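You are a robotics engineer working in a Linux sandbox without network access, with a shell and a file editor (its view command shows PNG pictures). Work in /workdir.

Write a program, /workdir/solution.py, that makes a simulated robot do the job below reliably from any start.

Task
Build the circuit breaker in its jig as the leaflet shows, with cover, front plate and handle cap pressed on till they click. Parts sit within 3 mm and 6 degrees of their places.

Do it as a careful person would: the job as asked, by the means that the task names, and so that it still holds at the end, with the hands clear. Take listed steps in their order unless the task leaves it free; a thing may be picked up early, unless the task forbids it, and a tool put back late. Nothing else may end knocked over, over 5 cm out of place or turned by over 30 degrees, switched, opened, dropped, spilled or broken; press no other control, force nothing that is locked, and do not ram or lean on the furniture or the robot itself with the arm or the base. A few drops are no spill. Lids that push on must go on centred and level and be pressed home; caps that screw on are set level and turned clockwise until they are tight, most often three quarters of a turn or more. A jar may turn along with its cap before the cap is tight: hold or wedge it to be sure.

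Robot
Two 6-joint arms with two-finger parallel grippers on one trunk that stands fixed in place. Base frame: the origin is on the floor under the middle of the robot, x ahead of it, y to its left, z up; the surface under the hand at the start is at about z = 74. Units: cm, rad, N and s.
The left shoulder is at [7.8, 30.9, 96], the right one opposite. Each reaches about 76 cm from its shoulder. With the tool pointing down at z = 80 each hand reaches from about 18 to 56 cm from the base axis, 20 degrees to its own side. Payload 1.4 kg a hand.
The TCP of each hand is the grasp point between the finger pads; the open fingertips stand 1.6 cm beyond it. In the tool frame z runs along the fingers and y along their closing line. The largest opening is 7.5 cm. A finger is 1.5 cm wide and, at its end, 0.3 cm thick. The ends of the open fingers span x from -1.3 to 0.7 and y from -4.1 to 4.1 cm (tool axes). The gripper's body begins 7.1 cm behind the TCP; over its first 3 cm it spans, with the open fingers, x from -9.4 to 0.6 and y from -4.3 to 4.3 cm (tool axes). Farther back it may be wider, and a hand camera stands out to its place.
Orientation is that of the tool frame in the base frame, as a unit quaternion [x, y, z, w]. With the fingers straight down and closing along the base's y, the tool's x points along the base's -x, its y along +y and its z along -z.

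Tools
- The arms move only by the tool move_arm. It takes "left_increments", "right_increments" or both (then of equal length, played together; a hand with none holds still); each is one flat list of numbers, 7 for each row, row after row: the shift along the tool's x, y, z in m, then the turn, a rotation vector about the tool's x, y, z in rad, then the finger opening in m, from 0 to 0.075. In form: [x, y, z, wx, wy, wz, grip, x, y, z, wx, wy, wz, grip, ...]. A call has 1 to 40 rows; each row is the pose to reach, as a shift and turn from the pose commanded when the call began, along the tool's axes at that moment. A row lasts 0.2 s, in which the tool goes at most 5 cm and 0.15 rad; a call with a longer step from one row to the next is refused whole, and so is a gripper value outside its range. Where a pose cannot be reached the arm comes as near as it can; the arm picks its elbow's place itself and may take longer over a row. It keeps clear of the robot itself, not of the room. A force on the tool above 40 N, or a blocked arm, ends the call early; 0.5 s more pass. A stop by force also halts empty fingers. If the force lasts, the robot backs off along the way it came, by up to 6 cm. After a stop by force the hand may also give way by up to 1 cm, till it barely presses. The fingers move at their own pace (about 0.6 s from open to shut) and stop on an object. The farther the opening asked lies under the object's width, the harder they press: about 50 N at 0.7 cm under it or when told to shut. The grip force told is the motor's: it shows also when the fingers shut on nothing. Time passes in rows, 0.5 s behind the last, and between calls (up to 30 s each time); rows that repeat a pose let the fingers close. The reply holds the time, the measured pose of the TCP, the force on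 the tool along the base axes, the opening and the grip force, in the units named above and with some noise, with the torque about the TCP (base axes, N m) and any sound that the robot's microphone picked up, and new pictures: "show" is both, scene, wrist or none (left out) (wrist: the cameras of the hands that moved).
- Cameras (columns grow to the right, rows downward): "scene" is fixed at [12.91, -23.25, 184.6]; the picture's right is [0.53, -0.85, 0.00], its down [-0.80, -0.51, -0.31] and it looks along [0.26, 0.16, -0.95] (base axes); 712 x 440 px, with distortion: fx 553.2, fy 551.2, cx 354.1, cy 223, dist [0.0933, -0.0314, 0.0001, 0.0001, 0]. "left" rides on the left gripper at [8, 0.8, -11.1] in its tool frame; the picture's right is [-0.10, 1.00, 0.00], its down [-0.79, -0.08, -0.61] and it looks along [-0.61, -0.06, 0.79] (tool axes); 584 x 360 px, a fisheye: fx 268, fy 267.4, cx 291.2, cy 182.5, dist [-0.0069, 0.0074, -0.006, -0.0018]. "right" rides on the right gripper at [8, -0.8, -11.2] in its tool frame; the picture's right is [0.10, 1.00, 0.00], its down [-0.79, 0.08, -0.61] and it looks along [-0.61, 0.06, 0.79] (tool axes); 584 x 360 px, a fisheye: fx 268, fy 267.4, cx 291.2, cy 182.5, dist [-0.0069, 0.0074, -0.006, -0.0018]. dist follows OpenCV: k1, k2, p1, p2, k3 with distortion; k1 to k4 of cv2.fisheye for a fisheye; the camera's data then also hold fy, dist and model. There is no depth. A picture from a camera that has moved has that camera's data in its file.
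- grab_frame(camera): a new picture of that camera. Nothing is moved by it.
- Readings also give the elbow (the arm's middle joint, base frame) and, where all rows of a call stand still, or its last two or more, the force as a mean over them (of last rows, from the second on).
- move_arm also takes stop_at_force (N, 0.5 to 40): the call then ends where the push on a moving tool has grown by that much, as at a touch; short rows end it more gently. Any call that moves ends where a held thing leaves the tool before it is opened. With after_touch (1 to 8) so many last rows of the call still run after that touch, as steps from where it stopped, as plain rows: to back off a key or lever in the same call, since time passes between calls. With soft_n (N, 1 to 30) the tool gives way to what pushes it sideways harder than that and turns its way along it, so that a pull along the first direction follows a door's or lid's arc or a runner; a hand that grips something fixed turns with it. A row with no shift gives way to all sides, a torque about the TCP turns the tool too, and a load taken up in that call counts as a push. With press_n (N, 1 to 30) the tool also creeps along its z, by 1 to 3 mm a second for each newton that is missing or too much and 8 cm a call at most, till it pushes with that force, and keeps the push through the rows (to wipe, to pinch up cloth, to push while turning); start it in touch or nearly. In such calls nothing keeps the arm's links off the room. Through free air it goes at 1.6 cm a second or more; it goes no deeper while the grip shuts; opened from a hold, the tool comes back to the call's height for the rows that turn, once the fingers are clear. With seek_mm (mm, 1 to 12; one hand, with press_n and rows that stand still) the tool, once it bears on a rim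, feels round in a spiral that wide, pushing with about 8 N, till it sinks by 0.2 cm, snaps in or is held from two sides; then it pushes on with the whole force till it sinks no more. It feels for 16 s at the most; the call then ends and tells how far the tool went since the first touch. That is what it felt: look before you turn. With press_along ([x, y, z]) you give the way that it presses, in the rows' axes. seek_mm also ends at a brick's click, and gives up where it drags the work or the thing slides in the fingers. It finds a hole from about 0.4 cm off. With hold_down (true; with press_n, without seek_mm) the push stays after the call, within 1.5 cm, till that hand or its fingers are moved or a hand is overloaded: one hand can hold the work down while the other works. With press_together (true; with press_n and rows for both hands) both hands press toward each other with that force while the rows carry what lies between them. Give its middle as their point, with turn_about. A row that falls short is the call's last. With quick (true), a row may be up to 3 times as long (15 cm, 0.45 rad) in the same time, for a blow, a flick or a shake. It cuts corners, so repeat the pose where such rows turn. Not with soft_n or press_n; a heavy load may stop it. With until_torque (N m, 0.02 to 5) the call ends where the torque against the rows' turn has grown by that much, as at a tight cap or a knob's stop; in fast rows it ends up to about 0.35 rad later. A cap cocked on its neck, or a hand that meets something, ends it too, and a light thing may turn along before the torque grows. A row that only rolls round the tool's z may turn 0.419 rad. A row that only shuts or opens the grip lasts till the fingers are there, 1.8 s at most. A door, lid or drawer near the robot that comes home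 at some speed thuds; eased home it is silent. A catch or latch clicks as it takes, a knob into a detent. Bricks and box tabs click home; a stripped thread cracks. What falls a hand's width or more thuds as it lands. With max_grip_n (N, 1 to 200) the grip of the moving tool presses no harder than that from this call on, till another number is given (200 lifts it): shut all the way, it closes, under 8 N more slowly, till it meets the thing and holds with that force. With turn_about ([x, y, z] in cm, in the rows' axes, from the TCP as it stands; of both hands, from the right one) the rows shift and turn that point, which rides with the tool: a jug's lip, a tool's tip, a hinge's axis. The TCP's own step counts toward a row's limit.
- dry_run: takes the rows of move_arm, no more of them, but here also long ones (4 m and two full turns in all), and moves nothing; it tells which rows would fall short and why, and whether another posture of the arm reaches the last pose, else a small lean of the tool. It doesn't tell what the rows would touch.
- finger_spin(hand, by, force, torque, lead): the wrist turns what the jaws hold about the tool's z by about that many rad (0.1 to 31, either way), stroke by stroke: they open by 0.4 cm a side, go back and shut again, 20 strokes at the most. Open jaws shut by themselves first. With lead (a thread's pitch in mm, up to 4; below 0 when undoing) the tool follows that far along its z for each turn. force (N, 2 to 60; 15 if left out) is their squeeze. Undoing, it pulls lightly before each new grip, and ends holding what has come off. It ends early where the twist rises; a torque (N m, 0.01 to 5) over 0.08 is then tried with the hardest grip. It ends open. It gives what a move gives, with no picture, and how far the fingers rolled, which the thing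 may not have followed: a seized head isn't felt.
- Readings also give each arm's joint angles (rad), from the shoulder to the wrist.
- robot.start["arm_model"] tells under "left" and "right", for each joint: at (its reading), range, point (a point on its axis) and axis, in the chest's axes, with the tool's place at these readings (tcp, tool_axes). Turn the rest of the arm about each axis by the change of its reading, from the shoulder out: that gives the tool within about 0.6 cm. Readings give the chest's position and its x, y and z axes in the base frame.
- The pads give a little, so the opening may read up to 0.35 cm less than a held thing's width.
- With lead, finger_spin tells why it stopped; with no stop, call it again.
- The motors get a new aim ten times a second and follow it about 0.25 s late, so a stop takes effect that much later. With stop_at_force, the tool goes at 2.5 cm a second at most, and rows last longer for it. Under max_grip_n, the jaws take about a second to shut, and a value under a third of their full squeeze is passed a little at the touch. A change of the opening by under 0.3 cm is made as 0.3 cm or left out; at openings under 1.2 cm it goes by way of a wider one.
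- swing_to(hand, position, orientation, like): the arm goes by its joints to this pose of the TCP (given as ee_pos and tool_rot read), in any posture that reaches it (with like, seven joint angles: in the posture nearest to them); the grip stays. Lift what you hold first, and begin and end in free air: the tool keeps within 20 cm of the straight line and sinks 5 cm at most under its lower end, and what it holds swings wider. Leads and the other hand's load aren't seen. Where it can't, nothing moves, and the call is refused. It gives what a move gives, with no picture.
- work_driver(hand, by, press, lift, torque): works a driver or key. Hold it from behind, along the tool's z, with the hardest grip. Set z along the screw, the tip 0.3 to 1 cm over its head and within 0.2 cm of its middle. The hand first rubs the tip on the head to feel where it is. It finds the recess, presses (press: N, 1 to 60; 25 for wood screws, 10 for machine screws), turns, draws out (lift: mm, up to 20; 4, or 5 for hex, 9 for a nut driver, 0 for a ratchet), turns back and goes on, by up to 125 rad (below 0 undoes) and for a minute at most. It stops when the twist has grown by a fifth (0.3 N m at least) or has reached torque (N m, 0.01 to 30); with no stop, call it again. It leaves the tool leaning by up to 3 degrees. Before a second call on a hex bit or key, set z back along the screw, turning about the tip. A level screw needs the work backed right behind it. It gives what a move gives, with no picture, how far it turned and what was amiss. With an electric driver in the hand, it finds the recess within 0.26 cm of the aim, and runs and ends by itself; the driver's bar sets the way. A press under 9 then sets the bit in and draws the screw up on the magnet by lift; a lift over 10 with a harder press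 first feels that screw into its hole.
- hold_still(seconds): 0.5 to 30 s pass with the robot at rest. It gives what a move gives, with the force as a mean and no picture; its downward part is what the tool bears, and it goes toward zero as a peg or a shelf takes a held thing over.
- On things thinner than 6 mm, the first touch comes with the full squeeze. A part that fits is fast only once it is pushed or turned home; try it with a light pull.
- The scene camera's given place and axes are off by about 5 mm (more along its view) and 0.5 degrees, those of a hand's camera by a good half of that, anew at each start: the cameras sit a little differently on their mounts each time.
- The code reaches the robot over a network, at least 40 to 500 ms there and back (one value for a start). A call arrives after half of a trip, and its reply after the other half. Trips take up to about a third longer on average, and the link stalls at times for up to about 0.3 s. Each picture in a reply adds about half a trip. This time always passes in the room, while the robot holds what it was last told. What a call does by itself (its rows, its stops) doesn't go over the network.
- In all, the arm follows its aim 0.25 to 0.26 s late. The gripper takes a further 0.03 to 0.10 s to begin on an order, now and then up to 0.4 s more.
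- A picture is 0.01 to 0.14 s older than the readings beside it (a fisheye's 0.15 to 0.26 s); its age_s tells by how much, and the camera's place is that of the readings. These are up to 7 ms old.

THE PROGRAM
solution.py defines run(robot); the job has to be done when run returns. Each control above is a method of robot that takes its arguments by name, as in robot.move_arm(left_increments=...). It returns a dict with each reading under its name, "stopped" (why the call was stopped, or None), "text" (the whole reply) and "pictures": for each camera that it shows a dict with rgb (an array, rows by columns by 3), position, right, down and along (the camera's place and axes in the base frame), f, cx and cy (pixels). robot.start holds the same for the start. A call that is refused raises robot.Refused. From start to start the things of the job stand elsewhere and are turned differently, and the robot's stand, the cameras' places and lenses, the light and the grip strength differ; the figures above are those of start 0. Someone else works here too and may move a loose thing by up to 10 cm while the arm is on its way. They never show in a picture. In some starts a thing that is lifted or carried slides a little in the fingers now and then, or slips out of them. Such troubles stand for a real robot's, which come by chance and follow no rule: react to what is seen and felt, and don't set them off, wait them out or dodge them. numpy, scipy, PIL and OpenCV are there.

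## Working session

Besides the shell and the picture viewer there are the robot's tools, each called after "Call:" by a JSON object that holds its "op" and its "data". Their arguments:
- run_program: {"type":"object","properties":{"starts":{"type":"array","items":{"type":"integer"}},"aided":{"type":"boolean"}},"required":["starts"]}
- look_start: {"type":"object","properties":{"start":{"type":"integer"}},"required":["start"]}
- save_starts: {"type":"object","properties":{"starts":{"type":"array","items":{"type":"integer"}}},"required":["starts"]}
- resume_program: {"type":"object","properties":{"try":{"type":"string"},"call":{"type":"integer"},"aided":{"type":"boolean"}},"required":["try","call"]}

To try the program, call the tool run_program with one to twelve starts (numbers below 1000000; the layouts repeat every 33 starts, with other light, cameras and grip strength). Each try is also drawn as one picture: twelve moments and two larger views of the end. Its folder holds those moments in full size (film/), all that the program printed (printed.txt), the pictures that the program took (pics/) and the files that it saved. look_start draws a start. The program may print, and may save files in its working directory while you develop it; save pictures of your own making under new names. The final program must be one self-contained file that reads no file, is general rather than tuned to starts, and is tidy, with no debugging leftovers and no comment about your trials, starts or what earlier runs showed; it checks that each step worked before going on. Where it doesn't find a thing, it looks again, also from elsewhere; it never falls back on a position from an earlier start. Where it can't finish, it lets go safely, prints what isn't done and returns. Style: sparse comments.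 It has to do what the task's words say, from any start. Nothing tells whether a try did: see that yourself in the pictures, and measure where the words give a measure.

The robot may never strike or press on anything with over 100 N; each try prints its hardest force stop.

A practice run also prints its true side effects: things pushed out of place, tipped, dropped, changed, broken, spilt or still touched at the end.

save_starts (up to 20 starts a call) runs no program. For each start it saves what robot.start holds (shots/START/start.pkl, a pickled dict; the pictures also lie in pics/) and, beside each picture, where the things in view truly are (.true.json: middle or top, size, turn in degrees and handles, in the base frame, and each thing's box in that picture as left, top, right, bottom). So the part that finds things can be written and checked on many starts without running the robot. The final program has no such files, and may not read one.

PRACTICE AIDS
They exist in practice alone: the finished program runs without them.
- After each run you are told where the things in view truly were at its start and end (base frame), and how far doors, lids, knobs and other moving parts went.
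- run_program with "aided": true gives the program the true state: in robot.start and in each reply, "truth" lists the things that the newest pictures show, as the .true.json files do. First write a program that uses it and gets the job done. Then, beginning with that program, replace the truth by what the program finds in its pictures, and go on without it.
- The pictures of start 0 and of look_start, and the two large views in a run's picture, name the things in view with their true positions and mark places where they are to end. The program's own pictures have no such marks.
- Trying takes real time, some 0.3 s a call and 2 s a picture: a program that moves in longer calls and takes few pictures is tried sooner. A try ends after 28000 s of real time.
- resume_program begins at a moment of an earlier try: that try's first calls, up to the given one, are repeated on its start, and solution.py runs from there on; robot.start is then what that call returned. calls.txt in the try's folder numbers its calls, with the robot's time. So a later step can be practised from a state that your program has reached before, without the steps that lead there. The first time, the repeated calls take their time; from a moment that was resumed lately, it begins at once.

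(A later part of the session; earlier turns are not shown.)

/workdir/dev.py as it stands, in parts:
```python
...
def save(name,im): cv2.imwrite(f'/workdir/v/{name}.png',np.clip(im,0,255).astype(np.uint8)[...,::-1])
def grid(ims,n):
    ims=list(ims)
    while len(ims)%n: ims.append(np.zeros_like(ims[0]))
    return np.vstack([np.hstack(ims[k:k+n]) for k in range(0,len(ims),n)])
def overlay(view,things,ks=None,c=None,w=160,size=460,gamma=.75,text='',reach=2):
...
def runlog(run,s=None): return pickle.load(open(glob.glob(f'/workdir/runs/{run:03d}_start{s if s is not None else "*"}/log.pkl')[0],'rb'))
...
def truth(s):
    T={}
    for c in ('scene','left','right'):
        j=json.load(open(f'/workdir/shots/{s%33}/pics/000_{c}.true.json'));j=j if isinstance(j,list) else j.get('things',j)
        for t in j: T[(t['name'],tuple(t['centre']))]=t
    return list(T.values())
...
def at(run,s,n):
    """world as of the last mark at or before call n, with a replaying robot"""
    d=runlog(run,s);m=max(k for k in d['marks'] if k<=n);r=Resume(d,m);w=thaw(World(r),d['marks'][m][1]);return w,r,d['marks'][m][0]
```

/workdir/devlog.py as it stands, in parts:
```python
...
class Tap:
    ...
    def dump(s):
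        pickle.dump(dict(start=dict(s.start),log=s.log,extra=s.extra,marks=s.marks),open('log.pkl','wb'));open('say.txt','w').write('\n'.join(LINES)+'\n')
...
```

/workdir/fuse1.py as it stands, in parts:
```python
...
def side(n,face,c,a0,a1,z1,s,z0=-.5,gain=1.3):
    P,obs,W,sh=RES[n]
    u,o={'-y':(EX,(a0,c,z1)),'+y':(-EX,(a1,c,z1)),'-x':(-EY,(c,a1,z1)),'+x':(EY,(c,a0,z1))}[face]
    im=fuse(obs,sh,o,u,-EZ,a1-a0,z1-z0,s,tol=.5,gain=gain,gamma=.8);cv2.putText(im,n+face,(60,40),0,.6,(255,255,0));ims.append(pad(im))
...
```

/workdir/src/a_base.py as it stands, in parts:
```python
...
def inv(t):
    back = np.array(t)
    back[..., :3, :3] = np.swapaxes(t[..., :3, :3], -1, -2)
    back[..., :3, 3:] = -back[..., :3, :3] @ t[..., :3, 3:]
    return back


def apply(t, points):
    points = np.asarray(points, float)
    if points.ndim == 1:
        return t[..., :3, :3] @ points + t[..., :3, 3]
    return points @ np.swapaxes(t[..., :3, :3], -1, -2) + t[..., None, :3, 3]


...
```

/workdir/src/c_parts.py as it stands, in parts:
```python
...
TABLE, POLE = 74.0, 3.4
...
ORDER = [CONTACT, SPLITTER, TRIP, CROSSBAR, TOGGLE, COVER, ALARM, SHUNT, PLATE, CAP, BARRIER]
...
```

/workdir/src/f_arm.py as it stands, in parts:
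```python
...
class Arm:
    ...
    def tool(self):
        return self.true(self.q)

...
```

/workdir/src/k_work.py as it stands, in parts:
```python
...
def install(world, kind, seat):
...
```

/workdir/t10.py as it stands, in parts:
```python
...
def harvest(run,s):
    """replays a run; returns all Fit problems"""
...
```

View /workdir/start0/pics/000_scene.png

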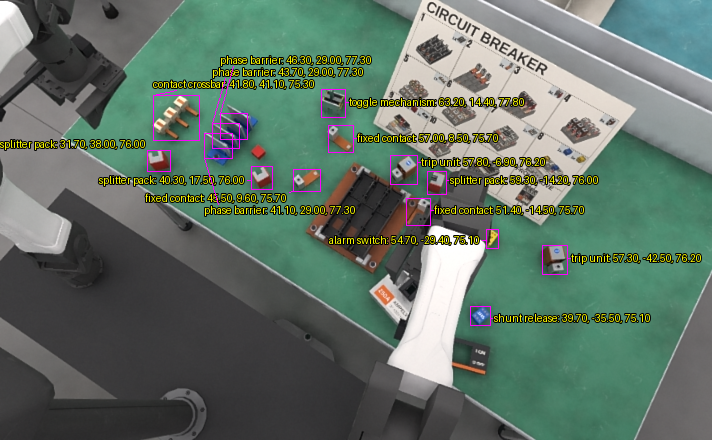

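```bash
cd /workdir && ls runs/012_start15 runs/012_start15/film; cat runs/012_start15/say.txt; cat runs/012_start26/say.txt | head -70
```

```text
runs/012_start15:
calls.txt
film
film.png
log.pkl
pics
printed.txt
say.txt
solution.py

runs/012_start15/film:
00_0s.png
01_19s.png
02_51s.png
03_104s.png
04_127s.png
05_179s.png
06_211s.png
07_264s.png
08_319s.png
09_377s.png
10_472s.png
11_534s.png
34 fixed contact [5.17 0.   1.31] fixe [38.  2.] Rx10/10=0.9
37    seen 1.92 [-0.01  0.03  0.43] 0.0
40    grip 1.42 of 1.42 [ 0.07 -0.08  0.01] [ 0.03  0.26 -0.23]
42    jig 0.77 1263 [ 0.15 -0.13 -0.03] [-0.08  0.02 -0.08]
42    hand 0.68 [ 0.22 -0.05 -0.04] [ 0.98 -0.75  0.4 ]
44    hover [0.1  0.15 2.55] [ 0.23 -0.13  0.04]
45    jig 0.76 1233 [ 0.18 -0.19 -0.14] [-0.16  0.04 -0.08]
45    hand 0.76 [ 0.19 -0.04  0.01] [ 0.71 -0.59  0.25]
47    hover [0.02 0.26 2.5 ] [ 0.37 -0.42 -0.48]
48    in [0.1  0.24 2.34] [ 0.46 -0.03 -0.12] [-6.2 -1.1 22.8]
50    seek [-0.91 -0.25  0.88] [-1.5   0.74  0.57] [1.4 1.7 2.3] stopped in row 10 (right hand): it sank and bears again, or is held from two sides; the commanded pose is now the measured one 873]
the right tool went since the first touch: [-0.89, -0.43, -1.84]
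chest position: [0.0, 0.0, 96.0]
chest axes: [[1.0, 0.0, 0.0001], [0.0, 1.0, 0.0], [-0.0001, 0.0, 1.0]]
stopped in row 10 (right hand): it sank and bears again, or is held from two sides; the commanded pose is now the measured one
53    jig 0.73 1300 [ 0.15 -0.06  0.06] [-0.16 -0.04  0.01]
53    check 0.25 [-0.07  0.06  0.16] [ 4.57  1.06 -2.45]
53 fixed contact [5.17 3.4  1.31] fixe [51. 10.] Ly0/0>[38.  6.]=2.5
56    seen 1.80 [ 0.6  -0.19  0.39] -0.4
59    grip 1.92 of 1.94 [-0.04 -0.23  0.33] [0.36 0.03 0.2 ]
61    hand 0.72 [-0.    0.   -0.14] [ 0.38 -6.54 -1.44]
62    down [-0.29  0.22  0.73]
64 fixed contact [5.17 3.4  1.31] fixe [38.  6.] Rx10/10=0.9
67    seen 2.03 [-0.05  0.29  0.47] -0.1
70    grip 1.44 of 1.42 [0.01 0.03 0.1 ] [ 0.1   0.23 -0.04]
72    jig 0.79 1148 [ 0.17 -0.1  -0.02] [-0.26 -0.    0.04]
72    hand 0.75 [-0.05 -0.03  0.06] [ 0.28 -0.18 -0.02]
74    hover [-0.06 -0.03  1.15] [0.02 0.29 0.09]
75    jig 0.78 1174 [ 0.19 -0.15 -0.03] [-0.33  0.03  0.02]
75    hand 0.76 [-0.12 -0.02  0.14] [-0.01  0.63  0.39]
77    hover [-0.08 -0.01  0.65] [0.33 0.21 0.1 ]
78    in [-0.14  0.14  0.24] [ 0.33 -0.12  0.06] [-1.4 -0.5  2.9]
81    jig 0.76 1282 [ 0.19 -0.01  0.1 ] [-0.23 -0.19  0.1 ]
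81    check 0.89 [-0.05 -0.32  0.61] [ 1.02 -0.45 -0.86]
81 fixed contact [ 5.17 -3.4   1.31] fixe [44. 28.] Lx0/0>[39.  6.]=2.4
84    seen 1.94 [-0.19 -0.29  0.25] -0.7
87    grip 1.42 of 1.42 [0.06 0.04 0.09] [-0.05 -0.14  0.13]
89    hand 0.81 [-0.01 -0.02  0.08] [-0.36  0.15 -0.76]
90    down [ 0.1  -0.06  0.19]
92 fixed contact [ 5.17 -3.4   1.31] fixe [39.  5.] Rx0/0=0.7
95    seen 1.95 [0.12 0.44 0.38] 0.4
98    grip 1.44 of 1.42 [-0.03 -0.01  0.07] [-0.1   0.02 -0.25]
100    jig 0.81 993 [ 0.06 -0.24 -0.23] [-0.18  0.31 -0.07]
100    hand 0.79 [ 0.09 -0.02  0.03] [0.45 0.45 0.46]
102    hover [-0.33 -0.15  0.91] [-0.12  0.34  0.22]
103    jig 0.83 973 [ 0.14 -0.18 -0.07] [-0.02  0.27  0.02]
103    hand 0.71 [ 0.08 -0.01  0.03] [-0.15  0.72  0.48]
105    hover [-0.29 -0.1   0.79] [-0.23  0.66 -0.14]
106    in [-0.28 -0.11  0.67] [-0.23  0.66 -0.06] [-0.5 -0.6  6.1]
108    seek [-0.19  0.09  0.14] [ 0.04 -2.74  0.44] [-1.8 -0.2  8.3] None  0.731, 1.532, -1.197]
right_elbow: [25.1, -23.01, 114.9]
right joints allow a turn about the tool's z of: [3.316, -0.698]
the right tool went since the first touch: [0.04, -0.01, -0.33]
chest position: [-0.01, 0.01, 96.0]
chest axes: [[1.0, 0.0, 0.0001], [0.0, 1.0, -0.0001], [-0.0001, 0.0001, 1.0]]
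111    jig 0.76 1058 [ 0.01  0.01 -0.03] [-0.01  0.41  0.3 ]
111    check 0.80 [-0.08 -0.36  0.82] [ 0.96 -6.16 -0.8 ]
111 splitter pack [4.7  0.   1.66] spli [27. -6.] Ry0/0=0.8
113    seen 1.75 [-0.1   0.23  0.21] 0.6
116    grip 2.88 of 3.02 [ 0.05 -0.1   0.02] [ 0.12  0.18 -0.28]
118    jig 0.74 780 [ 0.03 -0.12 -0.02] [ 0.26  0.04 -0.25]
118    hand 0.75 [-0.25 -0.01  0.2 ] [-0.05  0.65 -0.83]
120    hover [0.33 0.08 3.58] [ 0.27 -0.6  -0.16]
121    jig 0.74 784 [ 0.04 -0.14 -0.12] [ 0.16  0.07 -0.31]
121    hand 0.72 [-0.22 -0.01  0.17] [-0.3   0.6  -0.45]
123    hover [0.05 0.13 3.63] [ 0.16 -0.32  0.21]
124    in [ 0.3  -0.    2.96] [ 0.61 -1.11 -0.15] [ 0.1  0.4 22. ]
126    seek [0.23 0.21 3.16] [ 0.82 -1.94 -0.85] [-2.6 -1.1  8.2] None 8, 0.929, 1.532, 0.389]
right_elbow: [25.1, -23.6, 115.21]
right joints allow a turn about the tool's z of: [1.571, -2.443]
the right tool went since the first touch: [0.01, -0.01, -0.01]
chest position: [-0.01, 0.0, 96.0]
chest axes: [[1.0, 0.0, 0.0001], [0.0, 1.0, -0.0001], [-0.0001, 0.0001, 1.0]]
129    jig 0.77 883 [-0.09  0.07  0.06] [0.05 0.11 0.07]
129    check 0.30 [-0.73  0.04  0.93] [ 2.71 -1.    0.75]
129 splitter pack [4.7  3.4  1.66] spli [52. -4.] Rx10/10d0.2=2.5
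131    seen 2.05 [0.25 0.34 0.21] 0.2
134    grip 2.54 of 2.54 [0.35 0.06 0.12] [0.32 0.56 0.2 ]
136    jig 0.74 1138 [ 0.19 -0.13 -0.05] [-0.26 -0.07 -0.18]
136    hand 0.68 [ 0.32 -0.02 -0.19] [ 1.26  0.14 -0.64]
138    hover [0.34 0.32 2.91] [ 0.43 -0.46  0.29]
139    jig 0.74 1168 [ 0.17 -0.13 -0.06] [-0.22 -0.08 -0.18]
139    hand 0.61 [0.08 0.09 0.17] [ 1.03 -1.33  0.36]
141    hover [-0.1   0.    2.23] [ 0.16  0.34 -0.19]
142    in [-0.06  0.19  0.06] [ 0.47  0.34 -0.11] [-0.4  0.8  2.4]
145    jig 0.74 1204 [ 0.13 -0.16  0.03] [-0.28  0.16  0.01]
145    check 0.86 [-0.09 -0.12  0.39] [0.71 0.08 0.91]
145 splitter pack [ 4.7  -3.4   1.66] spli [64.  7.] Ly35/35>[38.  2.]=4.5
148    seen 2.09 [-0.02 -0.78 -0.49] 0.6
151    grip 2.88 of 3.02 [-0.49 -0.02 -0.  ] [ 0.01 -0.76  0.05]
153    hand 0.93 [-0.63 -0.03  0.21] [ 1.02 -1.72  0.38]
154    down [-0.21  0.1   0.26]
156 splitter pack [ 4.7  -3.4   1.66] spli [38.  2.] Ry0/0d1.1=2.2
159    seen 1.72 [0.15 0.57 0.19] 1.6
162    grip 2.92 of 3.02 [ 0.04 -0.11  0.05] [ 0.06  0.22 -0.58]
164    jig 0.77 709 [ 0.04 -0.17 -0.1 ] [ 0.01  0.41 -0.2 ]
164    hand 0.71 [ 0.12 -0.09 -0.21] [-2.21  0.45  0.22]
166    hover [ 0.   -0.07  2.53] [0.11 0.28 0.26]
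167    jig 0.75 715 [-0.    0.02 -0.05] [-0.16  0.31  0.19]
167    hand 0.73 [ 0.04 -0.08 -0.09] [-2.89  0.42 -0.4 ]
169    hover [ 0.13 -0.06  2.17] [ 0.26 -0.14 -0.19]
170    in [-0.09 -0.08  0.94] [ 0.14 -0.02 -0.19] [-0.6 -0.8 -0.3]
173    jig 0.76 829 [-0.07  0.07  0.04] [-0.17  0.36  0.06]
173    check 0.79 [-0.15 -0.08  0.44] [ 0.17 -0.03 -0.45]
173 trip unit [-5.46  0.    1.31] trip [ 46. -29.] Ry0/0=0.6
175    seen 1.38 [ 0.04 -0.09 -0.22] -1.0
178    grip 2.92 of 3.04 [ 0.03  0.1  -0.03] [-0.21  0.21 -0.06]
180    jig 0.80 920 [-0.14  0.07 -0.08] [-0.02  0.23  0.11]
180    hand 0.64 [-0.01  0.04 -0.06] [1.94 0.31 0.88]
182    hover [0.03 0.07 2.85] [ 0.22 -0.04  0.17]
183    jig 0.80 882 [-0.1   0.02 -0.02] [ 0.06  0.29 -0.01]
183    hand 0.62 [-0.02 -0.01 -0.06] [1.01 0.39 0.12]
185    hover [0.05 0.19 2.49] [0.37 0.07 0.37]
186    in [ 0.05 -0.02 -0.15] [ 0.02 -0.02  0.03] [ 0.2 -0.2  2. ]
189    jig 0.75 1030 [-0.14  0.04 -0.01] [ 0.03  0.16 -0.01]
189    check 0.83 [ 0.13  0.05 -0.11] [-0.36 -0.18  0.07]
189 trip unit [-5.46  3.4   1.31] trip [ 41. -47.] Rx0/0=2.0
191    seen 1.76 [ 0.03  0.03 -0.31] -0.1
194    grip 2.92 of 2.81 [ 0.01  0.08 -0.24] [-0.24  0.15  0.04]
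196    jig 0.75 743 [ 0.04 -0.06 -0.06] [-0.28  0.33  0.2 ]
196    hand 0.67 [ 0.14  0.04 -0.1 ] [ 1.3   0.22 -0.25]
198    hover [0.11 0.19 3.15] [ 0.03 -0.33 -0.24]
199    jig 0.77 701 [ 0.04 -0.09 -0.05] [-0.32  0.28  0.14]
199    hand 0.76 [ 0.17  0.03 -0.17] [1.44 0.71 0.17]
201    hover [0.31 0.27 2.85] [ 0.61 -0.8  -0.06]
202    in [0.36 0.29 1.95] [ 0.44 -0.8  -0.3 ] [-0.2 -1.5 12.9]
204    seek [0.37 0.38 2.05] [ 0.28 -0.98 -0.86] [1.3 1.7 9.4] None 0, 1.782, 0.813, 1.51, -0.878]
right_elbow: [18.27, -20.81, 118.8]
right joints allow a turn about the tool's z of: [3.142, -1.047]
the right tool went since the first touch: [0.03, -0.04, 0.01]
chest position: [-0.01, 0.0, 96.0]
chest axes: [[1.0, 0.0, 0.0001], [0.0, 1.0, 0.0], [-0.0001, 0.0, 1.0]]
207    jig 0.74 753 [ 0.09 -0.11  0.04] [-0.2   0.43  0.08]
207    check 0.92 [0.02 0.53 1.58] [19.29 -0.44  1.89]
207 trip unit [-5.46 -3.4   1.31] trip [ 54. -19.] Rx0/0=2.2
209    seen 1.68 [ 0.02 -0.15 -0.25] -1.2
212    grip 2.92 of 2.81 [ 0.05 -0.01 -0.26] [0.3  0.18 0.09]
215    jig 0.72 918 [ 0.06 -0.07 -0.12] [-0.24  0.3   0.18]
215    hand 0.22 [-0.28  0.02  0.22] [-0.43 -2.72 -1.25]
217    hover [-0.29  0.    2.6 ] [-0.15  0.27  0.08]
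218    jig 0.72 878 [ 0.   -0.12 -0.11] [-0.33  0.25  0.08]
218    hand 0.16 [-0.16  0.05 -0.18] [-0.6   3.24  1.8 ]
220    hover [-0.04  0.04  2.51] [ 0.05 -0.13  0.19]
221    in [-0.05  0.01 -0.28] [-0.03  0.14 -0.04] [0.8 0.4 1.2]
224    jig 0.70 871 [ 0.08 -0.17 -0.02] [-0.03  0.22 -0.13]
224    check 0.09 [-0.31 -0.04  0.02] [ 1.35 -0.88 -0.22]
34 fixed contact [5.17 0.   1.31] fixe [42.  2.] Rx10/10=0.9
37    seen 2.02 [0.13 0.08 0.4 ] -0.2
40    grip 1.43 of 1.42 [ 0.09 -0.08  0.12] [-0.29  0.16 -0.12]
42    jig 0.75 1148 [ 0.15 -0.12 -0.03] [-0.07 -0.05 -0.18]
42    hand 0.68 [ 0.34 -0.09  0.02] [ 0.16 -1.2  -0.15]
44    hover [0.07 0.19 1.37] [ 0.17 -0.32  0.01]
45    jig 0.77 1138 [ 0.05  0.01 -0.06] [-0.2  -0.1   0.13]
45    hand 0.85 [ 0.37 -0.07 -0.04] [ 0.54 -1.02  0.  ]
47    hover [0.16 0.1  1.  ] [ 0.21 -0.24 -0.09]
48    in [0.17 0.11 0.89] [ 0.21 -0.41  0.06] [1.9 0.8 7.3]
50    seek [0.21 0.11 0.81] [ 0.71 -1.5  -0.42] [-0.6 -1.   8.6] None 1.353, 0.803, 1.447, -1.105]
right_elbow: [25.41, -19.3, 113.1]
right joints allow a turn about the tool's z of: [3.316, -0.873]
the right tool went since the first touch: [0.01, -0.03, -0.02]
chest position: [-0.01, -0.02, 96.0]
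chest axes: [[1.0, 0.0, 0.0002], [0.0, 1.0, 0.0], [-0.0002, 0.0, 1.0]]
53    jig 0.73 1242 [0.06 0.06 0.11] [-0.07 -0.14  0.11]
53    check 0.90 [-0.02 -0.3   0.59] [ 0.93 -1.04 -1.06]
53 fixed contact [5.17 3.4  1.31] fixe [ 24. -12.] Rx0/0=1.4
55    seen 2.01 [-0.07 -0.1   0.19] 0.1
58    grip 1.40 of 1.42 [0.16 0.06 0.12] [-0.21 -0.06  0.02]
60    jig 0.84 1229 [ 0.27 -0.19 -0.02] [-0.43 -0.26 -0.16]
60    hand 0.78 [ 0.31 -0.07 -0.21] [ 0.73 -0.08  0.14]
62    hover [-0.08 -0.05  1.23] [-0.41  0.54 -0.2 ]
63    jig 0.83 1235 [ 0.25 -0.19 -0.01] [-0.5  -0.25 -0.16]
63    hand 0.79 [ 0.36 -0.07 -0.2 ] [ 0.57 -0.67  0.49]
65    hover [-0.04  0.11  1.11] [ 0.02 -0.05  0.27]
66    in [0.28 0.21 0.92] [ 0.6  -0.44  0.03] [0.5 1.7 4.7]
68    seek [0.25 0.3  0.71] [ 0.44 -2.22 -0.76] [-3.8 -3.3  8.5] None , 1.016, 1.049, 1.607, -0.99]
right_elbow: [26.0, -15.7, 109.6]
right joints allow a turn about the tool's z of: [3.142, -1.047]
the right tool went since the first touch: [0.02, -0.11, -0.02]
chest position: [-0.01, -0.02, 96.0]
chest axes: [[1.0, 0.0, 0.0002], [0.0, 1.0, 0.0], [-0.0002, 0.0, 1.0]]
71    jig 0.80 1315 [0.1  0.06 0.06] [-0.3  -0.04  0.11]
71    check 0.73 [ 0.04 -0.2   0.65] [ 1.39 -2.11 -1.24]
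71 fixed contact [ 5.17 -3.4   1.31] fixe [38.  9.] Rx10/10=1.4
73    seen 2.08 [-0.06  0.08  0.42] 0.1
76    grip 1.43 of 1.42 [ 0.16 -0.19  0.21] [0.3  0.12 0.17]
78    jig 0.75 958 [ 0.07 -0.07 -0.13] [ 0.07 -0.01 -0.34]
78    hand 0.73 [-0.08 -0.04  0.09] [-0.18 -0.2   0.1 ]
80    hover [-0.12 -0.13  0.98] [-0.04 -0.15  0.07]
81    jig 0.70 922 [-0.04 -0.04 -0.08] [ 0.26  0.07 -0.29]
81    hand 0.71 [ 0.02 -0.04  0.02] [ 0.8  -0.85  0.26]
83    hover [-0.   -0.04  0.97] [0.03 0.05 0.16]
84    in [-0.08  0.01  0.85] [0.03 0.21 0.14] [1.1 0.9 6.9]
86    seek [-0.07  0.1   0.79] [-0.37 -0.81  0.65] [ 0.9 -0.3  9.8] None .0, 1.492, 0.862, 1.738, 1.892]
right_elbow: [25.4, -22.38, 114.5]
right joints allow a turn about the tool's z of: [0.0, -4.014]
the right tool went since the first touch: [-0.03, 0.12, 0.02]
chest position: [-0.01, -0.02, 96.0]
chest axes: [[1.0, 0.0, 0.0001], [0.0, 1.0, 0.0], [-0.0001, 0.0, 1.0]]
89    jig 0.72 1060 [-0.11 -0.02  0.1 ] [ 0.2   0.17 -0.22]
89    check 0.77 [-0.11  0.2   0.5 ] [-1.18 -1.48  1.32]
89 splitter pack [4.7  0.   1.66] spli [ 43. -25.] Ry0/0=0.6
91    seen 1.59 [-0.09  0.01  0.13] 0.5
94    grip 2.90 of 3.02 [0.03 0.1  0.03] [0.03 0.35 0.26]
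96    jig 0.83 743 [-0.07  0.14 -0.08] [-0.32  0.01  0.02]
96    hand 0.75 [ 0.22 -0.02 -0.07] [ 0.7  -0.04 -0.8 ]
98    hover [0.33 0.25 2.96] [ 0.42 -0.68 -0.16]
99    jig 0.81 748 [-0.02  0.06 -0.07] [-0.19 -0.05 -0.17]
99    hand 0.72 [ 0.24 -0.03 -0.09] [ 0.78 -0.22 -0.29]
101    hover [0.32 0.14 2.17] [ 0.33 -0.68 -0.14]
102    in [0.32 0.15 2.03] [ 0.92 -0.67  0.09] [ 1.5  0.5 10.7]
104    seek [0.29 0.28 2.04] [ 1.51 -0.55  0.88] [3.1 1.7 8.6] None .176, 1.012, 1.545, 0.384]
right_elbow: [26.71, -20.31, 112.21]
right joints allow a turn about the tool's z of: [1.571, -2.443]
the right tool went since the first touch: [0.03, -0.02, -0.01]
chest position: [-0.01, -0.02, 96.0]
chest axes: [[1.0, 0.0, 0.0001], [0.0, 1.0, 0.0], [-0.0001, 0.0, 1.0]]
```

```bash
cd /workdir && export OMP_NUM_THREADS=1 OPENBLAS_NUM_THREADS=1 && cat > t12.py <<'E'
from dev import *
import collections
D=collections.defaultdict(list)
for s in range(33):
    for t in truth(s): D[t['name']].append(t)
for n,l in D.items():
    print(n,l[0]); print('   ',sorted(int(t.get('yaw',t.get('turn',0))) for t in l)[::max(1,len(l)//33)])
E
python t12.py; cat partm.py | head -80; cat ba.py; cat t10.py
```

```text
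fixed contact {'name': 'fixed contact', 'centre': [51.4, -14.5, 75.7], 'size': [2.0, 5.5, 3.4], 'yaw': -91.0, 'tilt': 0, 'foot_top_z': [74.0, 77.4], 'box': [315, 179, 333, 218]}
    [-180, -166, -152, -142, -123, -110, -102, -93, -83, -75, -52, -42, -31, -28, -22, -7, 4, 17, 19, 31, 40, 61, 67, 78, 95, 106, 116, 122, 133, 143, 155, 168, 172]
splitter pack {'name': 'splitter pack', 'centre': [59.3, -14.2, 76.0], 'size': [3.0, 2.6, 4.0], 'yaw': -168.0, 'tilt': 0, 'foot_top_z': [74.0, 78.0], 'box': [309, 219, 326, 247]}
    [-178, -168, -162, -151, -143, -133, -128, -109, -99, -94, -86, -80, -65, -60, -42, -40, -25, -11, 0, 11, 20, 22, 36, 55, 66, 72, 88, 112, 128, 155, 155, 163, 169]
trip unit {'name': 'trip unit', 'centre': [57.8, -6.9, 76.2], 'size': [3.0, 4.9, 4.4], 'yaw': -110.0, 'tilt': 0, 'foot_top_z': [74.0, 78.4], 'box': [342, 221, 349, 245]}
    [-180, -167, -165, -150, -129, -112, -104, -95, -83, -77, -73, -61, -55, -37, -23, -11, -7, 0, 9, 25, 38, 64, 71, 87, 102, 103, 126, 131, 146, 149, 156, 158, 172]
contact crossbar {'name': 'contact crossbar', 'centre': [41.8, 41.1, 75.3], 'size': [9.8, 5.3, 2.6], 'yaw': 178.0, 'tilt': 0, 'foot_top_z': [74.0, 76.6], 'box': [535, 161, 564, 201]}
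    [-173, -146, -115, -113, -112, -111, -109, -71, -64, -36, -36, -23, -15, -8, -4, -1, 5, 26, 31, 46, 69, 70, 73, 79, 81, 92, 102, 114, 117, 128, 154, 167, 178]
toggle mechanism {'name': 'toggle mechanism', 'centre': [63.2, 14.4, 77.8], 'size': [3.0, 4.3, 7.5], 'yaw': 11.0, 'tilt': 0, 'foot_top_z': [74.0, 81.5], 'box': [429, 236, 453, 271]}
    [-178, -171, -160, -147, -120, -119, -116, -89, -81, -65, -58, -44, -30, -21, -19, -13, -6, -4, -2, 0, 8, 11, 28, 72, 99, 106, 143, 144, 146, 152, 162, 163, 177]
alarm switch {'name': 'alarm switch', 'centre': [54.7, -29.4, 75.1], 'size': [2.2, 3.0, 2.2], 'yaw': 84.0, 'tilt': 0, 'foot_top_z': [74.0, 76.2], 'box': [225, 192, 241, 215]}
    [-176, -172, -171, -170, -153, -150, -149, -146, -117, -109, -98, -83, -82, -60, -38, -27, -2, 14, 21, 32, 35, 37, 55, 64, 73, 84, 92, 121, 126, 144, 150, 158, 168]
shunt release {'name': 'shunt release', 'centre': [39.7, -35.5, 75.1], 'size': [2.2, 3.0, 2.2], 'yaw': 71.0, 'tilt': 0, 'foot_top_z': [74.0, 76.2], 'box': [179, 103, 203, 134]}
    [-155, -140, -115, -91, -91, -86, -82, -79, -73, -52, -48, -31, -12, 0, 3, 4, 20, 24, 25, 40, 51, 60, 71, 76, 91, 91, 95, 107, 116, 116, 145, 152, 161]
phase barrier {'name': 'phase barrier', 'centre': [41.1, 29.0, 77.3], 'size': [0.5, 5.5, 5.6], 'yaw': 0.0, 'tilt': 0, 'foot_top_z': [74.5, 80.1], 'box': [518, 170, 545, 189]}
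    [0, 0, 0, 0, 0, 0, 0, 0, 0, 0, 0, 0, 0, 0, 0, 0, 0, 0, 0, 0, 0, 0, 0, 0, 0, 0, 0, 0, 0, 0, 0, 0, 0]
from ba import *
def G(p): return type('P',(),p)
def lug(g,x0,x1,out):
    xc=(x0+x1)/2
    return [box('steel',x0,x1,-g.ly,g.ly,g.sz,g.lz),peg('grey',(xc,0,g.lz),g.sr,g.st-g.lz,sides=10),peg('hole',(xc,0,g.st-.01),g.hr,.02,sides=6),peg('hole',((x1 if out>0 else x0)-.01,0,g.wz),g.wr,.02,axis=0,sides=10)]
def fixed(p):
    g=G(p)
    return [box('copper',g.x0,g.x1,-g.sy,g.sy,0,g.sz),box('steel',g.p0,g.p1,-g.py,g.py,g.sz,g.pz)]+lug(g,g.l0,g.l1,1)
def split(p):
    g=G(p)
    return mirrored([box('red',g.x0,g.x1,g.ci,g.hy,0,g.h),box('steel',g.f,g.nx,g.ny,g.ci,g.t-.1,g.t),box('stack',g.f,g.nx,g.ny,g.ci,g.lo,g.t-.1)])+[box('red',g.b,g.x1,-g.ci,g.ci,0,g.h),box('steel',g.nx,g.b,-g.ci,g.ci,g.t-.1,g.t),box('stack',g.nx,g.b,-g.ci,g.ci,g.lo,g.t-.1)]
def trip(p):
    g=G(p)
    return mirrored([box('brown',g.b0,g.b1,g.wi,g.hy,0,g.h)])+[box('steel',g.b0,g.b1,-g.wi,g.wi,g.h-g.tt,g.h),peg('blue',(g.dx,0,g.h),g.dr,g.dh,sides=10),box('brown',g.b1-.2,g.b1,-g.wi,g.wi,0,g.sill),box('copper',g.x0,g.b0+.3,-g.sy,g.sy,0,g.sz)]+lug(g,g.l0,g.l1,-1)
def cross(p):
    g=G(p)
    pole=[box('cream',g.x0,g.x1,-g.by,g.by,g.z0,g.h),patch('copper',g.t0,g.t1,-g.ty,g.ty,g.h),('copper',np.array([(x,y,z+d) for x,z in ((g.x1,g.a0),(g.tip,g.a1)) for y in (-g.ay,g.ay) for d in (0,-g.at)]))]
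    return spread(pole,[(0,k*g.pitch,0) for k in (-1,0,1)])+[box('cream',g.s0,g.s1,-g.hy,g.hy,g.sz0,g.sz1)]
def toggle(p):
    g=G(p)
    return mirrored([box('mirror',g.x0,g.n0,g.wi,g.hy,0,g.h),box('mirror',g.n1,g.x1,g.wi,g.hy,0,g.h),box('mirror',g.n0,g.n1,g.wi,g.hy,g.nz,g.h),box('hole',g.s0,g.s1,g.si,g.so,g.sz-.6,g.sz)])+\
      [box('mirror',g.l0,g.l1,-g.ly,g.ly,g.h-.5,g.top),box('steel',g.k0,g.k1,-g.ky,g.ky,g.kz-.3,g.kz),box('brass',g.p0-.15,g.p0+.15,-g.wi,g.wi,g.pz-.3,g.pz),box('brass',g.p1-.15,g.p1+.15,-g.wi,g.wi,g.pz-.3,g.pz)]
def block(paint):
    return lambda p:[box(paint,-p['x'],p['x'],-p['y'],p['y'],0,p['z'])]
def plate(p):
    g=G(p)
    return mirrored([box('slate',g.x0,g.x1,g.wy,g.hy,0,g.h)])+[box('slate',g.x0,g.w0,-g.wy,g.wy,0,g.h),box('slate',g.w1,g.x1,-g.wy,g.wy,0,g.h),patch('orange',g.o0,g.o1,-g.oy,g.oy,g.h)]
def cover(p):
    g=G(p)
    s=[box('white',-g.hx,g.p0,-g.hy,g.hy,g.z0,g.h),box('white',g.p1,g.hx,-g.hy,g.hy,g.z0,g.h),box('black',g.e0,g.i0,-g.ey,g.ey,g.h,g.top),box('black',g.i1,g.e1,-g.ey,g.ey,g.h,g.top),patch('orange',g.o0,g.o1,g.oa,g.ob,g.h)]
    s+=mirrored([box('white',g.p0,g.p1,g.po,g.hy,g.z0,g.h),box('white',g.p0,g.p1,g.iy,g.pi,g.z0,g.h),box('grey',g.p0,g.p1,g.pi,g.po,g.pz-.1,g.pz),box('black',g.i0,g.i1,g.iy,g.ey,g.h,g.top)])
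    s+=spread([patch('hole',-g.vw,g.vw,-g.vy,g.vy,g.h)],[(g.v0+k*g.vd,j*g.pitch,0) for k in range(4) for j in (-1,0,1)])
    return s
def blade(p):
    g=G(p)
    return [box('grey',g.x0,g.x1,-g.bt,g.bt,0,g.h),box('grey',g.x1,g.x2,-g.t,g.t,0,g.h)]
def rack(p):
    g=G(p);s=[box('blue',-g.rx,g.rx,-g.ry,g.ry,0,g.rz)]+mirrored([peg('steel',(g.bx,0,g.rz),.67,.08,sides=12),peg('hole',(g.bx,0,g.rz),.48,.54,sides=6)],0)
    one=[(c,apply(turn(EZ,90),v)+(0,0,g.rz)) for c,v in blade(p)]+mirrored([box('blue',g.ci,g.co,g.c0,g.c1,g.rz,g.cz)],0)
    return s+spread(one,[(k*2.6,0,0) for k in (-1.5,-.5,.5,1.5)])
LUG=dict(ly=1,sz=.3,lz=3.2,sr=.55,st=3.4,hr=.28,wz=1.6,wr=.65,sy=.9)
M=dict(
 fixed=(fixed,dict(LUG,x0=-2.75,x1=2.75,p0=-2.65,p1=-2.05,py=.3,pz=.45,l0=1.15,l1=2.75),('x0','x1')),
 split=(split,dict(x0=-1.3,x1=1.3,ci=1.35,hy=1.5,h=4.,f=-1.29,nx=-.1,ny=.6,t=3.95,lo=.5,b=1.15),('x1','hy','h','lo')),
 trip=(trip,dict(LUG,b0=-.55,b1=2.45,wi=1.33,hy=1.5,h=4.2,tt=.2,dx=1.3,dr=.5,dh=.2,sill=1.2,x0=-2.45,l0=-2.45,l1=-.85),('b1','l0')),
 cross=(cross,dict(x0=-2.65,x1=-.65,by=1.,z0=0,h=2.6,t0=-2.4,t1=-.8,ty=.28,a0=1.3,a1=.7,tip=2.65,ay=.3,at=.5,pitch=3.4,s0=-2.2,s1=-1.1,hy=4.9,sz0=.5,sz1=1.6),('x0','pitch','z0')),
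 toggle=(toggle,dict(x0=-2.1,x1=2.1,n0=-.7,n1=.7,nz=2.,wi=1.3,hy=1.5,h=4.6,s0=-1.7,s1=1.7,si=.45,so=1.1,sz=4.3,l0=-.3,l1=.3,ly=.3,top=7.5,k0=-1.9,k1=1.9,ky=.4,kz=4.6,p0=-1.8,p1=1.8,pz=4.2),('hy','top','x0')),
 shunt=(block('blue'),dict(x=1.5,y=1.1,z=2.2),('x',)),alarm=(block('yellow'),dict(x=1.5,y=1.1,z=2.2),('x',)),
 cap=(block('red'),dict(x=1.,y=1.,z=1.2),('y',)),
 plate=(plate,dict(x0=-2.8,x1=2.8,hy=5.1,h=.9,wy=1.7,w0=-1.9,w1=1.9,o0=-2.75,o1=-2.15,oy=5.),('x0','hy')),
 cover=(cover,dict(hx=6.5,hy=5.25,z0=.6,h=3.8,p0=-1.6,p1=1.6,po=4.6,pi=2.2,pz=2.4,e0=-1.7,e1=1.7,ey=1.5,i0=-1.1,i1=1.1,iy=.6,top=5.3,o0=-5.9,o1=-3.6,oa=1.5,ob=4.7,vw=.12,vy=1.1,v0=3.6,vd=.65,pitch=3.4),('hy','z0')),
 rack=(rack,dict(rx=6.6,ry=2.2,rz=.5,bx=5.7,x0=-2.75,x1=-2.15,x2=2.75,bt=.25,t=.13,h=5.6,ci=.2,co=.5,c0=-1.6,c1=1.6,cz=2.),('rz',)),
)
from jigm import *
def refine(view,things,k,reaches=(8,5,3,2),sig=(2,2,2,.1,.1,.1),T0=None):
    things=list(things);sh,T=things[k];T0=T if T0 is None else T0;W=np.diag(1/np.array(sig)**2)
    for n,r in enumerate(reaches):
        if n%2==0: things[k]=(sh,T);ol=Outline(view,things,k)
        off,w,J=ol.measure(T,r);d=np.zeros(6);e0=untwist(inv(T0)@T)
        for it in range(6):
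            e=off-J@d;ww=w/(1+(e/(r*(.6 if it<2 else .25)))**2)**2/(r*.5)**2
            d=np.linalg.solve(J.T@(ww[:,None]*J)+W,J.T@(ww*off)-W@e0)
        T=T@twist(d)
    off,w,J=ol.measure(T,2)
    return T,float(((np.abs(off)<1)*(w>0)*ol.weight).sum()/max(ol.weight.sum(),1))
def bundle(build,P,obs,free,rounds=(4,3,2,2),step=.3,sigP=.3,sig=(2,2,2,.1,.1,.1),sigs={}):
    """obs: list of dict(view,T,others); returns new P"""
    P=dict(P);P0=dict(P)
    for r in rounds:
        sh=Shape(build(P),step);D=[]
        for n in free:
            Q=dict(P);Q[n]+=1e-3;dv=(np.vstack([v for _,v in build(Q)])-sh.points)/1e-3
            D.append(dv[sh.ends[:,0]]*(1-sh.share)+dv[sh.ends[:,1]]*sh.share)
        D=np.array(D).reshape(len(free),len(sh.marks),3);M=[]
        for o in obs:
            ol=Outline(o['view'],[(sh,o['T'])]+o['others'],0);off,w,J=ol.measure(o['T'],r)
            M.append((off,w,J,np.einsum('pnk,nk->np',D[:,ol.index],J[:,:3])));o['ol']=ol
        dp=np.zeros(len(free));ds=[np.zeros(6) for o in obs]
        sp=np.array([sigs.get(n,sigP) for n in free])
        for it in range(6):
            A=np.diag(1/sp**2);b=-np.array([P[n]-P0[n] for n in free])/sp**2;K=[]
            for (off,w,J,G),d,o in zip(M,ds,obs):
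                e=off-J@d-G@dp;ww=w/(1+(e/(r*(.6 if it<2 else .3)))**2)**2
                W=np.diag(1/np.array(o.get('sig',sig))**2);e0=untwist(inv(o['T0'])@o['T']) if 'T0' in o else np.zeros(6)
                H=np.linalg.inv(J.T@(ww[:,None]*J)+W);B=J.T@(ww[:,None]*G);g=J.T@(ww*off)-W@e0
                A+=G.T@(ww[:,None]*G)-B.T@H@B;b+=G.T@(ww*off)-B.T@H@g;K.append((H,B,g));o['cov']=H
            dp=np.linalg.solve(A,b);ds=[H@(g-B@dp) for H,B,g in K]
        for n,x in zip(free,dp): P[n]+=x
        for o,d in zip(obs,ds): o['T']=o['T']@twist(d)
        es=[(off-J@d-G@dp)[w>0] for (off,w,J,G),d in zip(M,ds)]
        for o,e,m in zip(obs,es,M): o['score']=(np.abs(e)<1).sum()/max(len(m[0]),1)
        print('reach',r,'median',np.median(np.abs(np.concatenate(es))).round(3),'inl',np.mean([o['score'] for o in obs]).round(2))
    sd=np.sqrt(np.diag(np.linalg.inv(A)))
    print(', '.join(f"{n}={P[n]:.2f}"+('?' if s>.04 else '') for n,s in zip(free,sd)))
    return P
def fuse(obs,shape,origin,u,v,nu,nv,s,tol=.25,gain=1,gamma=1,ticks=True,minn=1):
    """median picture of the plane origin+a*u+b*v (object frame), a along columns, b along rows"""
    A,B=np.meshgrid(np.arange(int(nu*s))/s,np.arange(int(nv*s))/s)
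    X=np.array(origin)+A[...,None]*u+B[...,None]*v;acc=np.zeros(A.shape+(3,));W=np.zeros(A.shape)
    st=4
    for o in obs:
        vw=o['view'];eye=vw.place[:3,3];Xw=apply(o['T'],X.reshape(-1,3));uv=vw.pixels(Xw).reshape(A.shape+(2,))
        im=cv2.remap(vw.rgb,*uv.astype(np.float32).transpose(2,0,1),cv2.INTER_CUBIC)
        Xs=Xw.reshape(X.shape)[::st,::st];d=Xs.reshape(-1,3)-eye;r=np.linalg.norm(d,axis=1);d/=r[:,None]
        dep=cast([(shape,o['T'])]+o['others'],eye,d)[0]
        n=o['T'][:3,:3]@np.cross(v,u)
        w=((dep>r-tol)*np.maximum(-d@n,0)**2*(20/r)**4).reshape(Xs.shape[:2])
        w=cv2.resize(w,A.shape[::-1])*vw.inside(uv)
        acc+=im*w[...,None];W+=w
    im=(acc/np.maximum(W,1e-6)[...,None]).astype(np.float32)
    im=im+1.2*(im-cv2.GaussianBlur(im,(0,0),s*.08))
    im=np.ascontiguousarray((np.clip(im*gain/255,0,1)**gamma*255).astype(np.uint8))
    if ticks:
        a0=np.dot(origin,u);b0=np.dot(origin,v)
        for k in range(int(np.ceil(a0)),int(a0+nu)+1):
            x=int((k-a0)*s);cv2.line(im,(x,0),(x,10),(255,255,0));cv2.putText(im,str(int(k*u.sum())),(x+2,20),0,.45,(255,255,0))
            for m in range(int(np.ceil(b0)),int(b0+nv)+1): cv2.circle(im,(x,int((m-b0)*s)),1,(0,255,255),-1)
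        for k in range(int(np.ceil(b0)),int(b0+nv)+1):
            y=int((k-b0)*s);cv2.line(im,(0,y),(10,y),(255,255,0));cv2.putText(im,str(int(k*v.sum())),(12,y+4),0,.45,(255,255,0))
    return im
from dev import *
import dev,copy
dev.LOUD=False
def harvest(run,s):
    """replays a run; returns all Fit problems"""
    out=[];F0=Fit.__init__
    def F(self,view,things,k,*a,**kw):
        F0(self,view,things,k,*a,**kw);things=list(things);v=copy.copy(view)
        out.append(dict(view=v,things=things,k=k,place=self.place,score=self.score,n=r.n,caller=sys._getframe(1).f_code.co_name))
    Fit.__init__=F
    try:
        for m in sorted(runlog(run,s)['marks']):
            w,r,tag=at(run,s,m);kind=[k for k in ORDER if k.name==tag[0]][0]
            try: install(w,kind,kind.seats[tag[1]])
            except (Trouble,SystemExit,AssertionError) as e: print('end',tag,e)
    finally: Fit.__init__=F0
    return out
def bias(f,gamma=1):
    v=copy.copy(f['view']);things=list(f['things']);things[f['k']]=things[f['k']][0],f['place']
    raw=v.rgb;v.rgb=(np.maximum(raw,0)/150)**gamma*150
    ol=Outline(v,things,f['k']);off,w,J=ol.measure(f['place'],2)
    uv=v.pixels(apply(f['place'],ol.marks));a,b=[v.sample((uv+ol.across*(off[:,None]+s))[None],raw)[0].sum(1) for s in(-2,2)]
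    c=(b-a)/(a+b);A=np.c_[J,c];x=np.zeros(7)
    for _ in range(6):
        ww=w/(1+((off-A@x)/.6)**2)**2;x=np.linalg.solve(A.T@(ww[:,None]*A)+1e-3*np.eye(7),A.T@(ww*off))
    return x[6],np.sqrt((ww*(off-A@x)**2).sum()/ww.sum())
if __name__=='__main__':
  for s in (15,26):
    H=harvest(12,s)
    for name,shape in [('jig',JIG.shape)]+[(k.name,k.shape) for k in ORDER[:3]]:
        for side in('left','right'):
            F=[f for f in H if f['things'][f['k']][0] is shape and f['score']>.6 and f['view'].arm.side==side][:10]
            if F: print(s,name,side,len(F),[np.mean([bias(f,g) for f in F],0) for g in(1,1.5,2.2)])
```

```bash
cd /workdir && export OMP_NUM_THREADS=1 OPENBLAS_NUM_THREADS=1 && cat > t13.py <<'E'
from dev import *
import dev
dev.LOUD=False
# z of the held part from the table plane alone, at contacts
S={}
_f=fetch
def fetch(world,plan):
    _f(world,plan);arm=plan.arm
    t=arm.tool@arm.held.place
    S['foot']=apply(inv(arm.tool),np.r_[t[:2,3],TABLE]);S['arm']=arm;S['at']=t[:2,3]
_h=host_place
def host_place(world,view,seat):
    S['jig']=_h(world,view,seat);return S['jig']
_s=say
def say(*a):
    if a[0] in('   in','   seek'):
        arm=S['arm'];p=apply(arm.tool,S['foot'])
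        print(r.n,arm.side[0],arm.held.kind.name[:6],S['at'].round(),a[0],'z by picture %.2f by calib %.2f'%(apply(inv(S['jig']),p)[2],p[2]-TABLE),'old %.2f'%(a[1][2]+arm.held.kind.seats[0][2,3]),'F',arm.force[2])
dev.fetch,dev.host_place,dev.say=fetch,host_place,say
for s in (15,26):
    for m in sorted(runlog(12,s)['marks']):
        w,r,tag=at(12,s,m);kind=[k for k in ORDER if k.name==tag[0]][0]
        try: install(w,kind,kind.seats[tag[1]])
        except (Trouble,SystemExit,AssertionError) as e: print('end',tag,e)
E
python t13.py; cat runs/012_start15/printed.txt | head; tail -30 runs/012_start26/say.txt
```

```text
48 r fixed  [38.  2.]    in z by picture 3.28 by calib 3.13 old 3.65 F 22.8
50 r fixed  [38.  2.]    seek z by picture 1.82 by calib 1.68 old 2.19 F 2.3
78 r fixed  [38.  6.]    in z by picture 1.20 by calib 1.18 old 1.55 F 2.9
106 r fixed  [39.  6.]    in z by picture 1.63 by calib 1.56 old 1.98 F 6.1
108 r fixed  [39.  6.]    seek z by picture 1.10 by calib 1.03 old 1.45 F 8.3
124 r splitt [27. -6.]    in z by picture 4.58 by calib 4.46 old 4.62 F 22.0
126 r splitt [27. -6.]    seek z by picture 4.77 by calib 4.65 old 4.82 F 8.2
142 r splitt [52. -3.]    in z by picture 1.65 by calib 1.59 old 1.72 F 2.4
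170 r splitt [38.  3.]    in z by picture 2.33 by calib 2.28 old 2.60 F -0.3
186 r trip u [ 46. -29.]    in z by picture 1.32 by calib 1.31 old 1.16 F 2.0
202 r trip u [ 41. -48.]    in z by picture 3.43 by calib 3.37 old 3.26 F 12.9
204 r trip u [ 41. -48.]    seek z by picture 3.52 by calib 3.47 old 3.36 F 9.4
221 r trip u [ 54. -19.]    in z by picture 1.10 by calib 0.99 old 1.03 F 1.2
48 r fixed  [42.  2.]    in z by picture 1.83 by calib 1.76 old 2.20 F 7.3
50 r fixed  [42.  2.]    seek z by picture 1.75 by calib 1.68 old 2.12 F 8.6
66 r fixed  [ 24. -12.]    in z by picture 1.86 by calib 1.84 old 2.23 F 4.7
68 r fixed  [ 24. -12.]    seek z by picture 1.64 by calib 1.62 old 2.02 F 8.5
84 r fixed  [38.  9.]    in z by picture 1.72 by calib 1.63 old 2.16 F 6.9
86 r fixed  [38.  9.]    seek z by picture 1.66 by calib 1.57 old 2.10 F 9.8
102 r splitt [ 43. -25.]    in z by picture 3.47 by calib 3.40 old 3.69 F 10.7
104 r splitt [ 43. -25.]    seek z by picture 3.48 by calib 3.40 old 3.70 F 8.6
end ('splitter pack', 1) no free way for the left hand
can read 4144
calls 225 pictures 58 real 635 cpu 72
84    in [-0.08  0.01  0.85] [0.03 0.21 0.14] [1.1 0.9 6.9]
86    seek [-0.07  0.1   0.79] [-0.37 -0.81  0.65] [ 0.9 -0.3  9.8] None .0, 1.492, 0.862, 1.738, 1.892]
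right_elbow: [25.4, -22.38, 114.5]
right joints allow a turn about the tool's z of: [0.0, -4.014]
the right tool went since the first touch: [-0.03, 0.12, 0.02]
chest position: [-0.01, -0.02, 96.0]
chest axes: [[1.0, 0.0, 0.0001], [0.0, 1.0, 0.0], [-0.0001, 0.0, 1.0]]
89    jig 0.72 1060 [-0.11 -0.02  0.1 ] [ 0.2   0.17 -0.22]
89    check 0.77 [-0.11  0.2   0.5 ] [-1.18 -1.48  1.32]
89 splitter pack [4.7  0.   1.66] spli [ 43. -25.] Ry0/0=0.6
91    seen 1.59 [-0.09  0.01  0.13] 0.5
94    grip 2.90 of 3.02 [0.03 0.1  0.03] [0.03 0.35 0.26]
96    jig 0.83 743 [-0.07  0.14 -0.08] [-0.32  0.01  0.02]
96    hand 0.75 [ 0.22 -0.02 -0.07] [ 0.7  -0.04 -0.8 ]
98    hover [0.33 0.25 2.96] [ 0.42 -0.68 -0.16]
99    jig 0.81 748 [-0.02  0.06 -0.07] [-0.19 -0.05 -0.17]
99    hand 0.72 [ 0.24 -0.03 -0.09] [ 0.78 -0.22 -0.29]
101    hover [0.32 0.14 2.17] [ 0.33 -0.68 -0.14]
102    in [0.32 0.15 2.03] [ 0.92 -0.67  0.09] [ 1.5  0.5 10.7]
104    seek [0.29 0.28 2.04] [ 1.51 -0.55  0.88] [3.1 1.7 8.6] None .176, 1.012, 1.545, 0.384]
right_elbow: [26.71, -20.31, 112.21]
right joints allow a turn about the tool's z of: [1.571, -2.443]
the right tool went since the first touch: [0.03, -0.02, -0.01]
chest position: [-0.01, -0.02, 96.0]
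chest axes: [[1.0, 0.0, 0.0001], [0.0, 1.0, 0.0], [-0.0001, 0.0, 1.0]]
107    jig 0.74 779 [0.15 0.09 0.16] [-0.28 -0.13 -0.2 ]
107    check 0.76 [ 0.11 -0.09  1.85] [  5.31 -10.91   6.26]
107 splitter pack [4.7  3.4  1.66] spli [51. 10.] Lx10/10d0.4=2.6
110    seen 1.87 [ 0.07 -0.26 -0.01] -0.9
113    grip 2.52 of 2.54 [0.35 0.05 0.06] [-0.08  0.19  0.11]
```

```bash
cd /workdir && export OMP_NUM_THREADS=1 OPENBLAS_NUM_THREADS=1 && cat > t14.py <<'E'
from t10 import *
H=harvest(12,15)+harvest(12,26)
pickle.dump([(f['view'].rgb,) for f in H[:1]],open('/tmp/x.pkl','wb'))
ims=[]
for k in ORDER[:3]:
    F=[f for f in H if f['things'][f['k']][0] is k.shape and f['score']>.6 and f['caller'] in('sight','in_hand')]
    for f in [g for g in F if g['caller']=='sight'][:2]+[g for g in F if g['caller']=='in_hand'][1:6:4]:
        th=list(f['things']);th[f['k']]=k.shape,f['place']
        ims.append(overlay(f['view'],th,[f['k']],w=100 if f['caller']=='sight' else 130,size=440,text=f['n']))
save('a',grid(ims,4))
E
python t14.py
```

```text
end ('splitter pack', 1) no free way for the left hand
```

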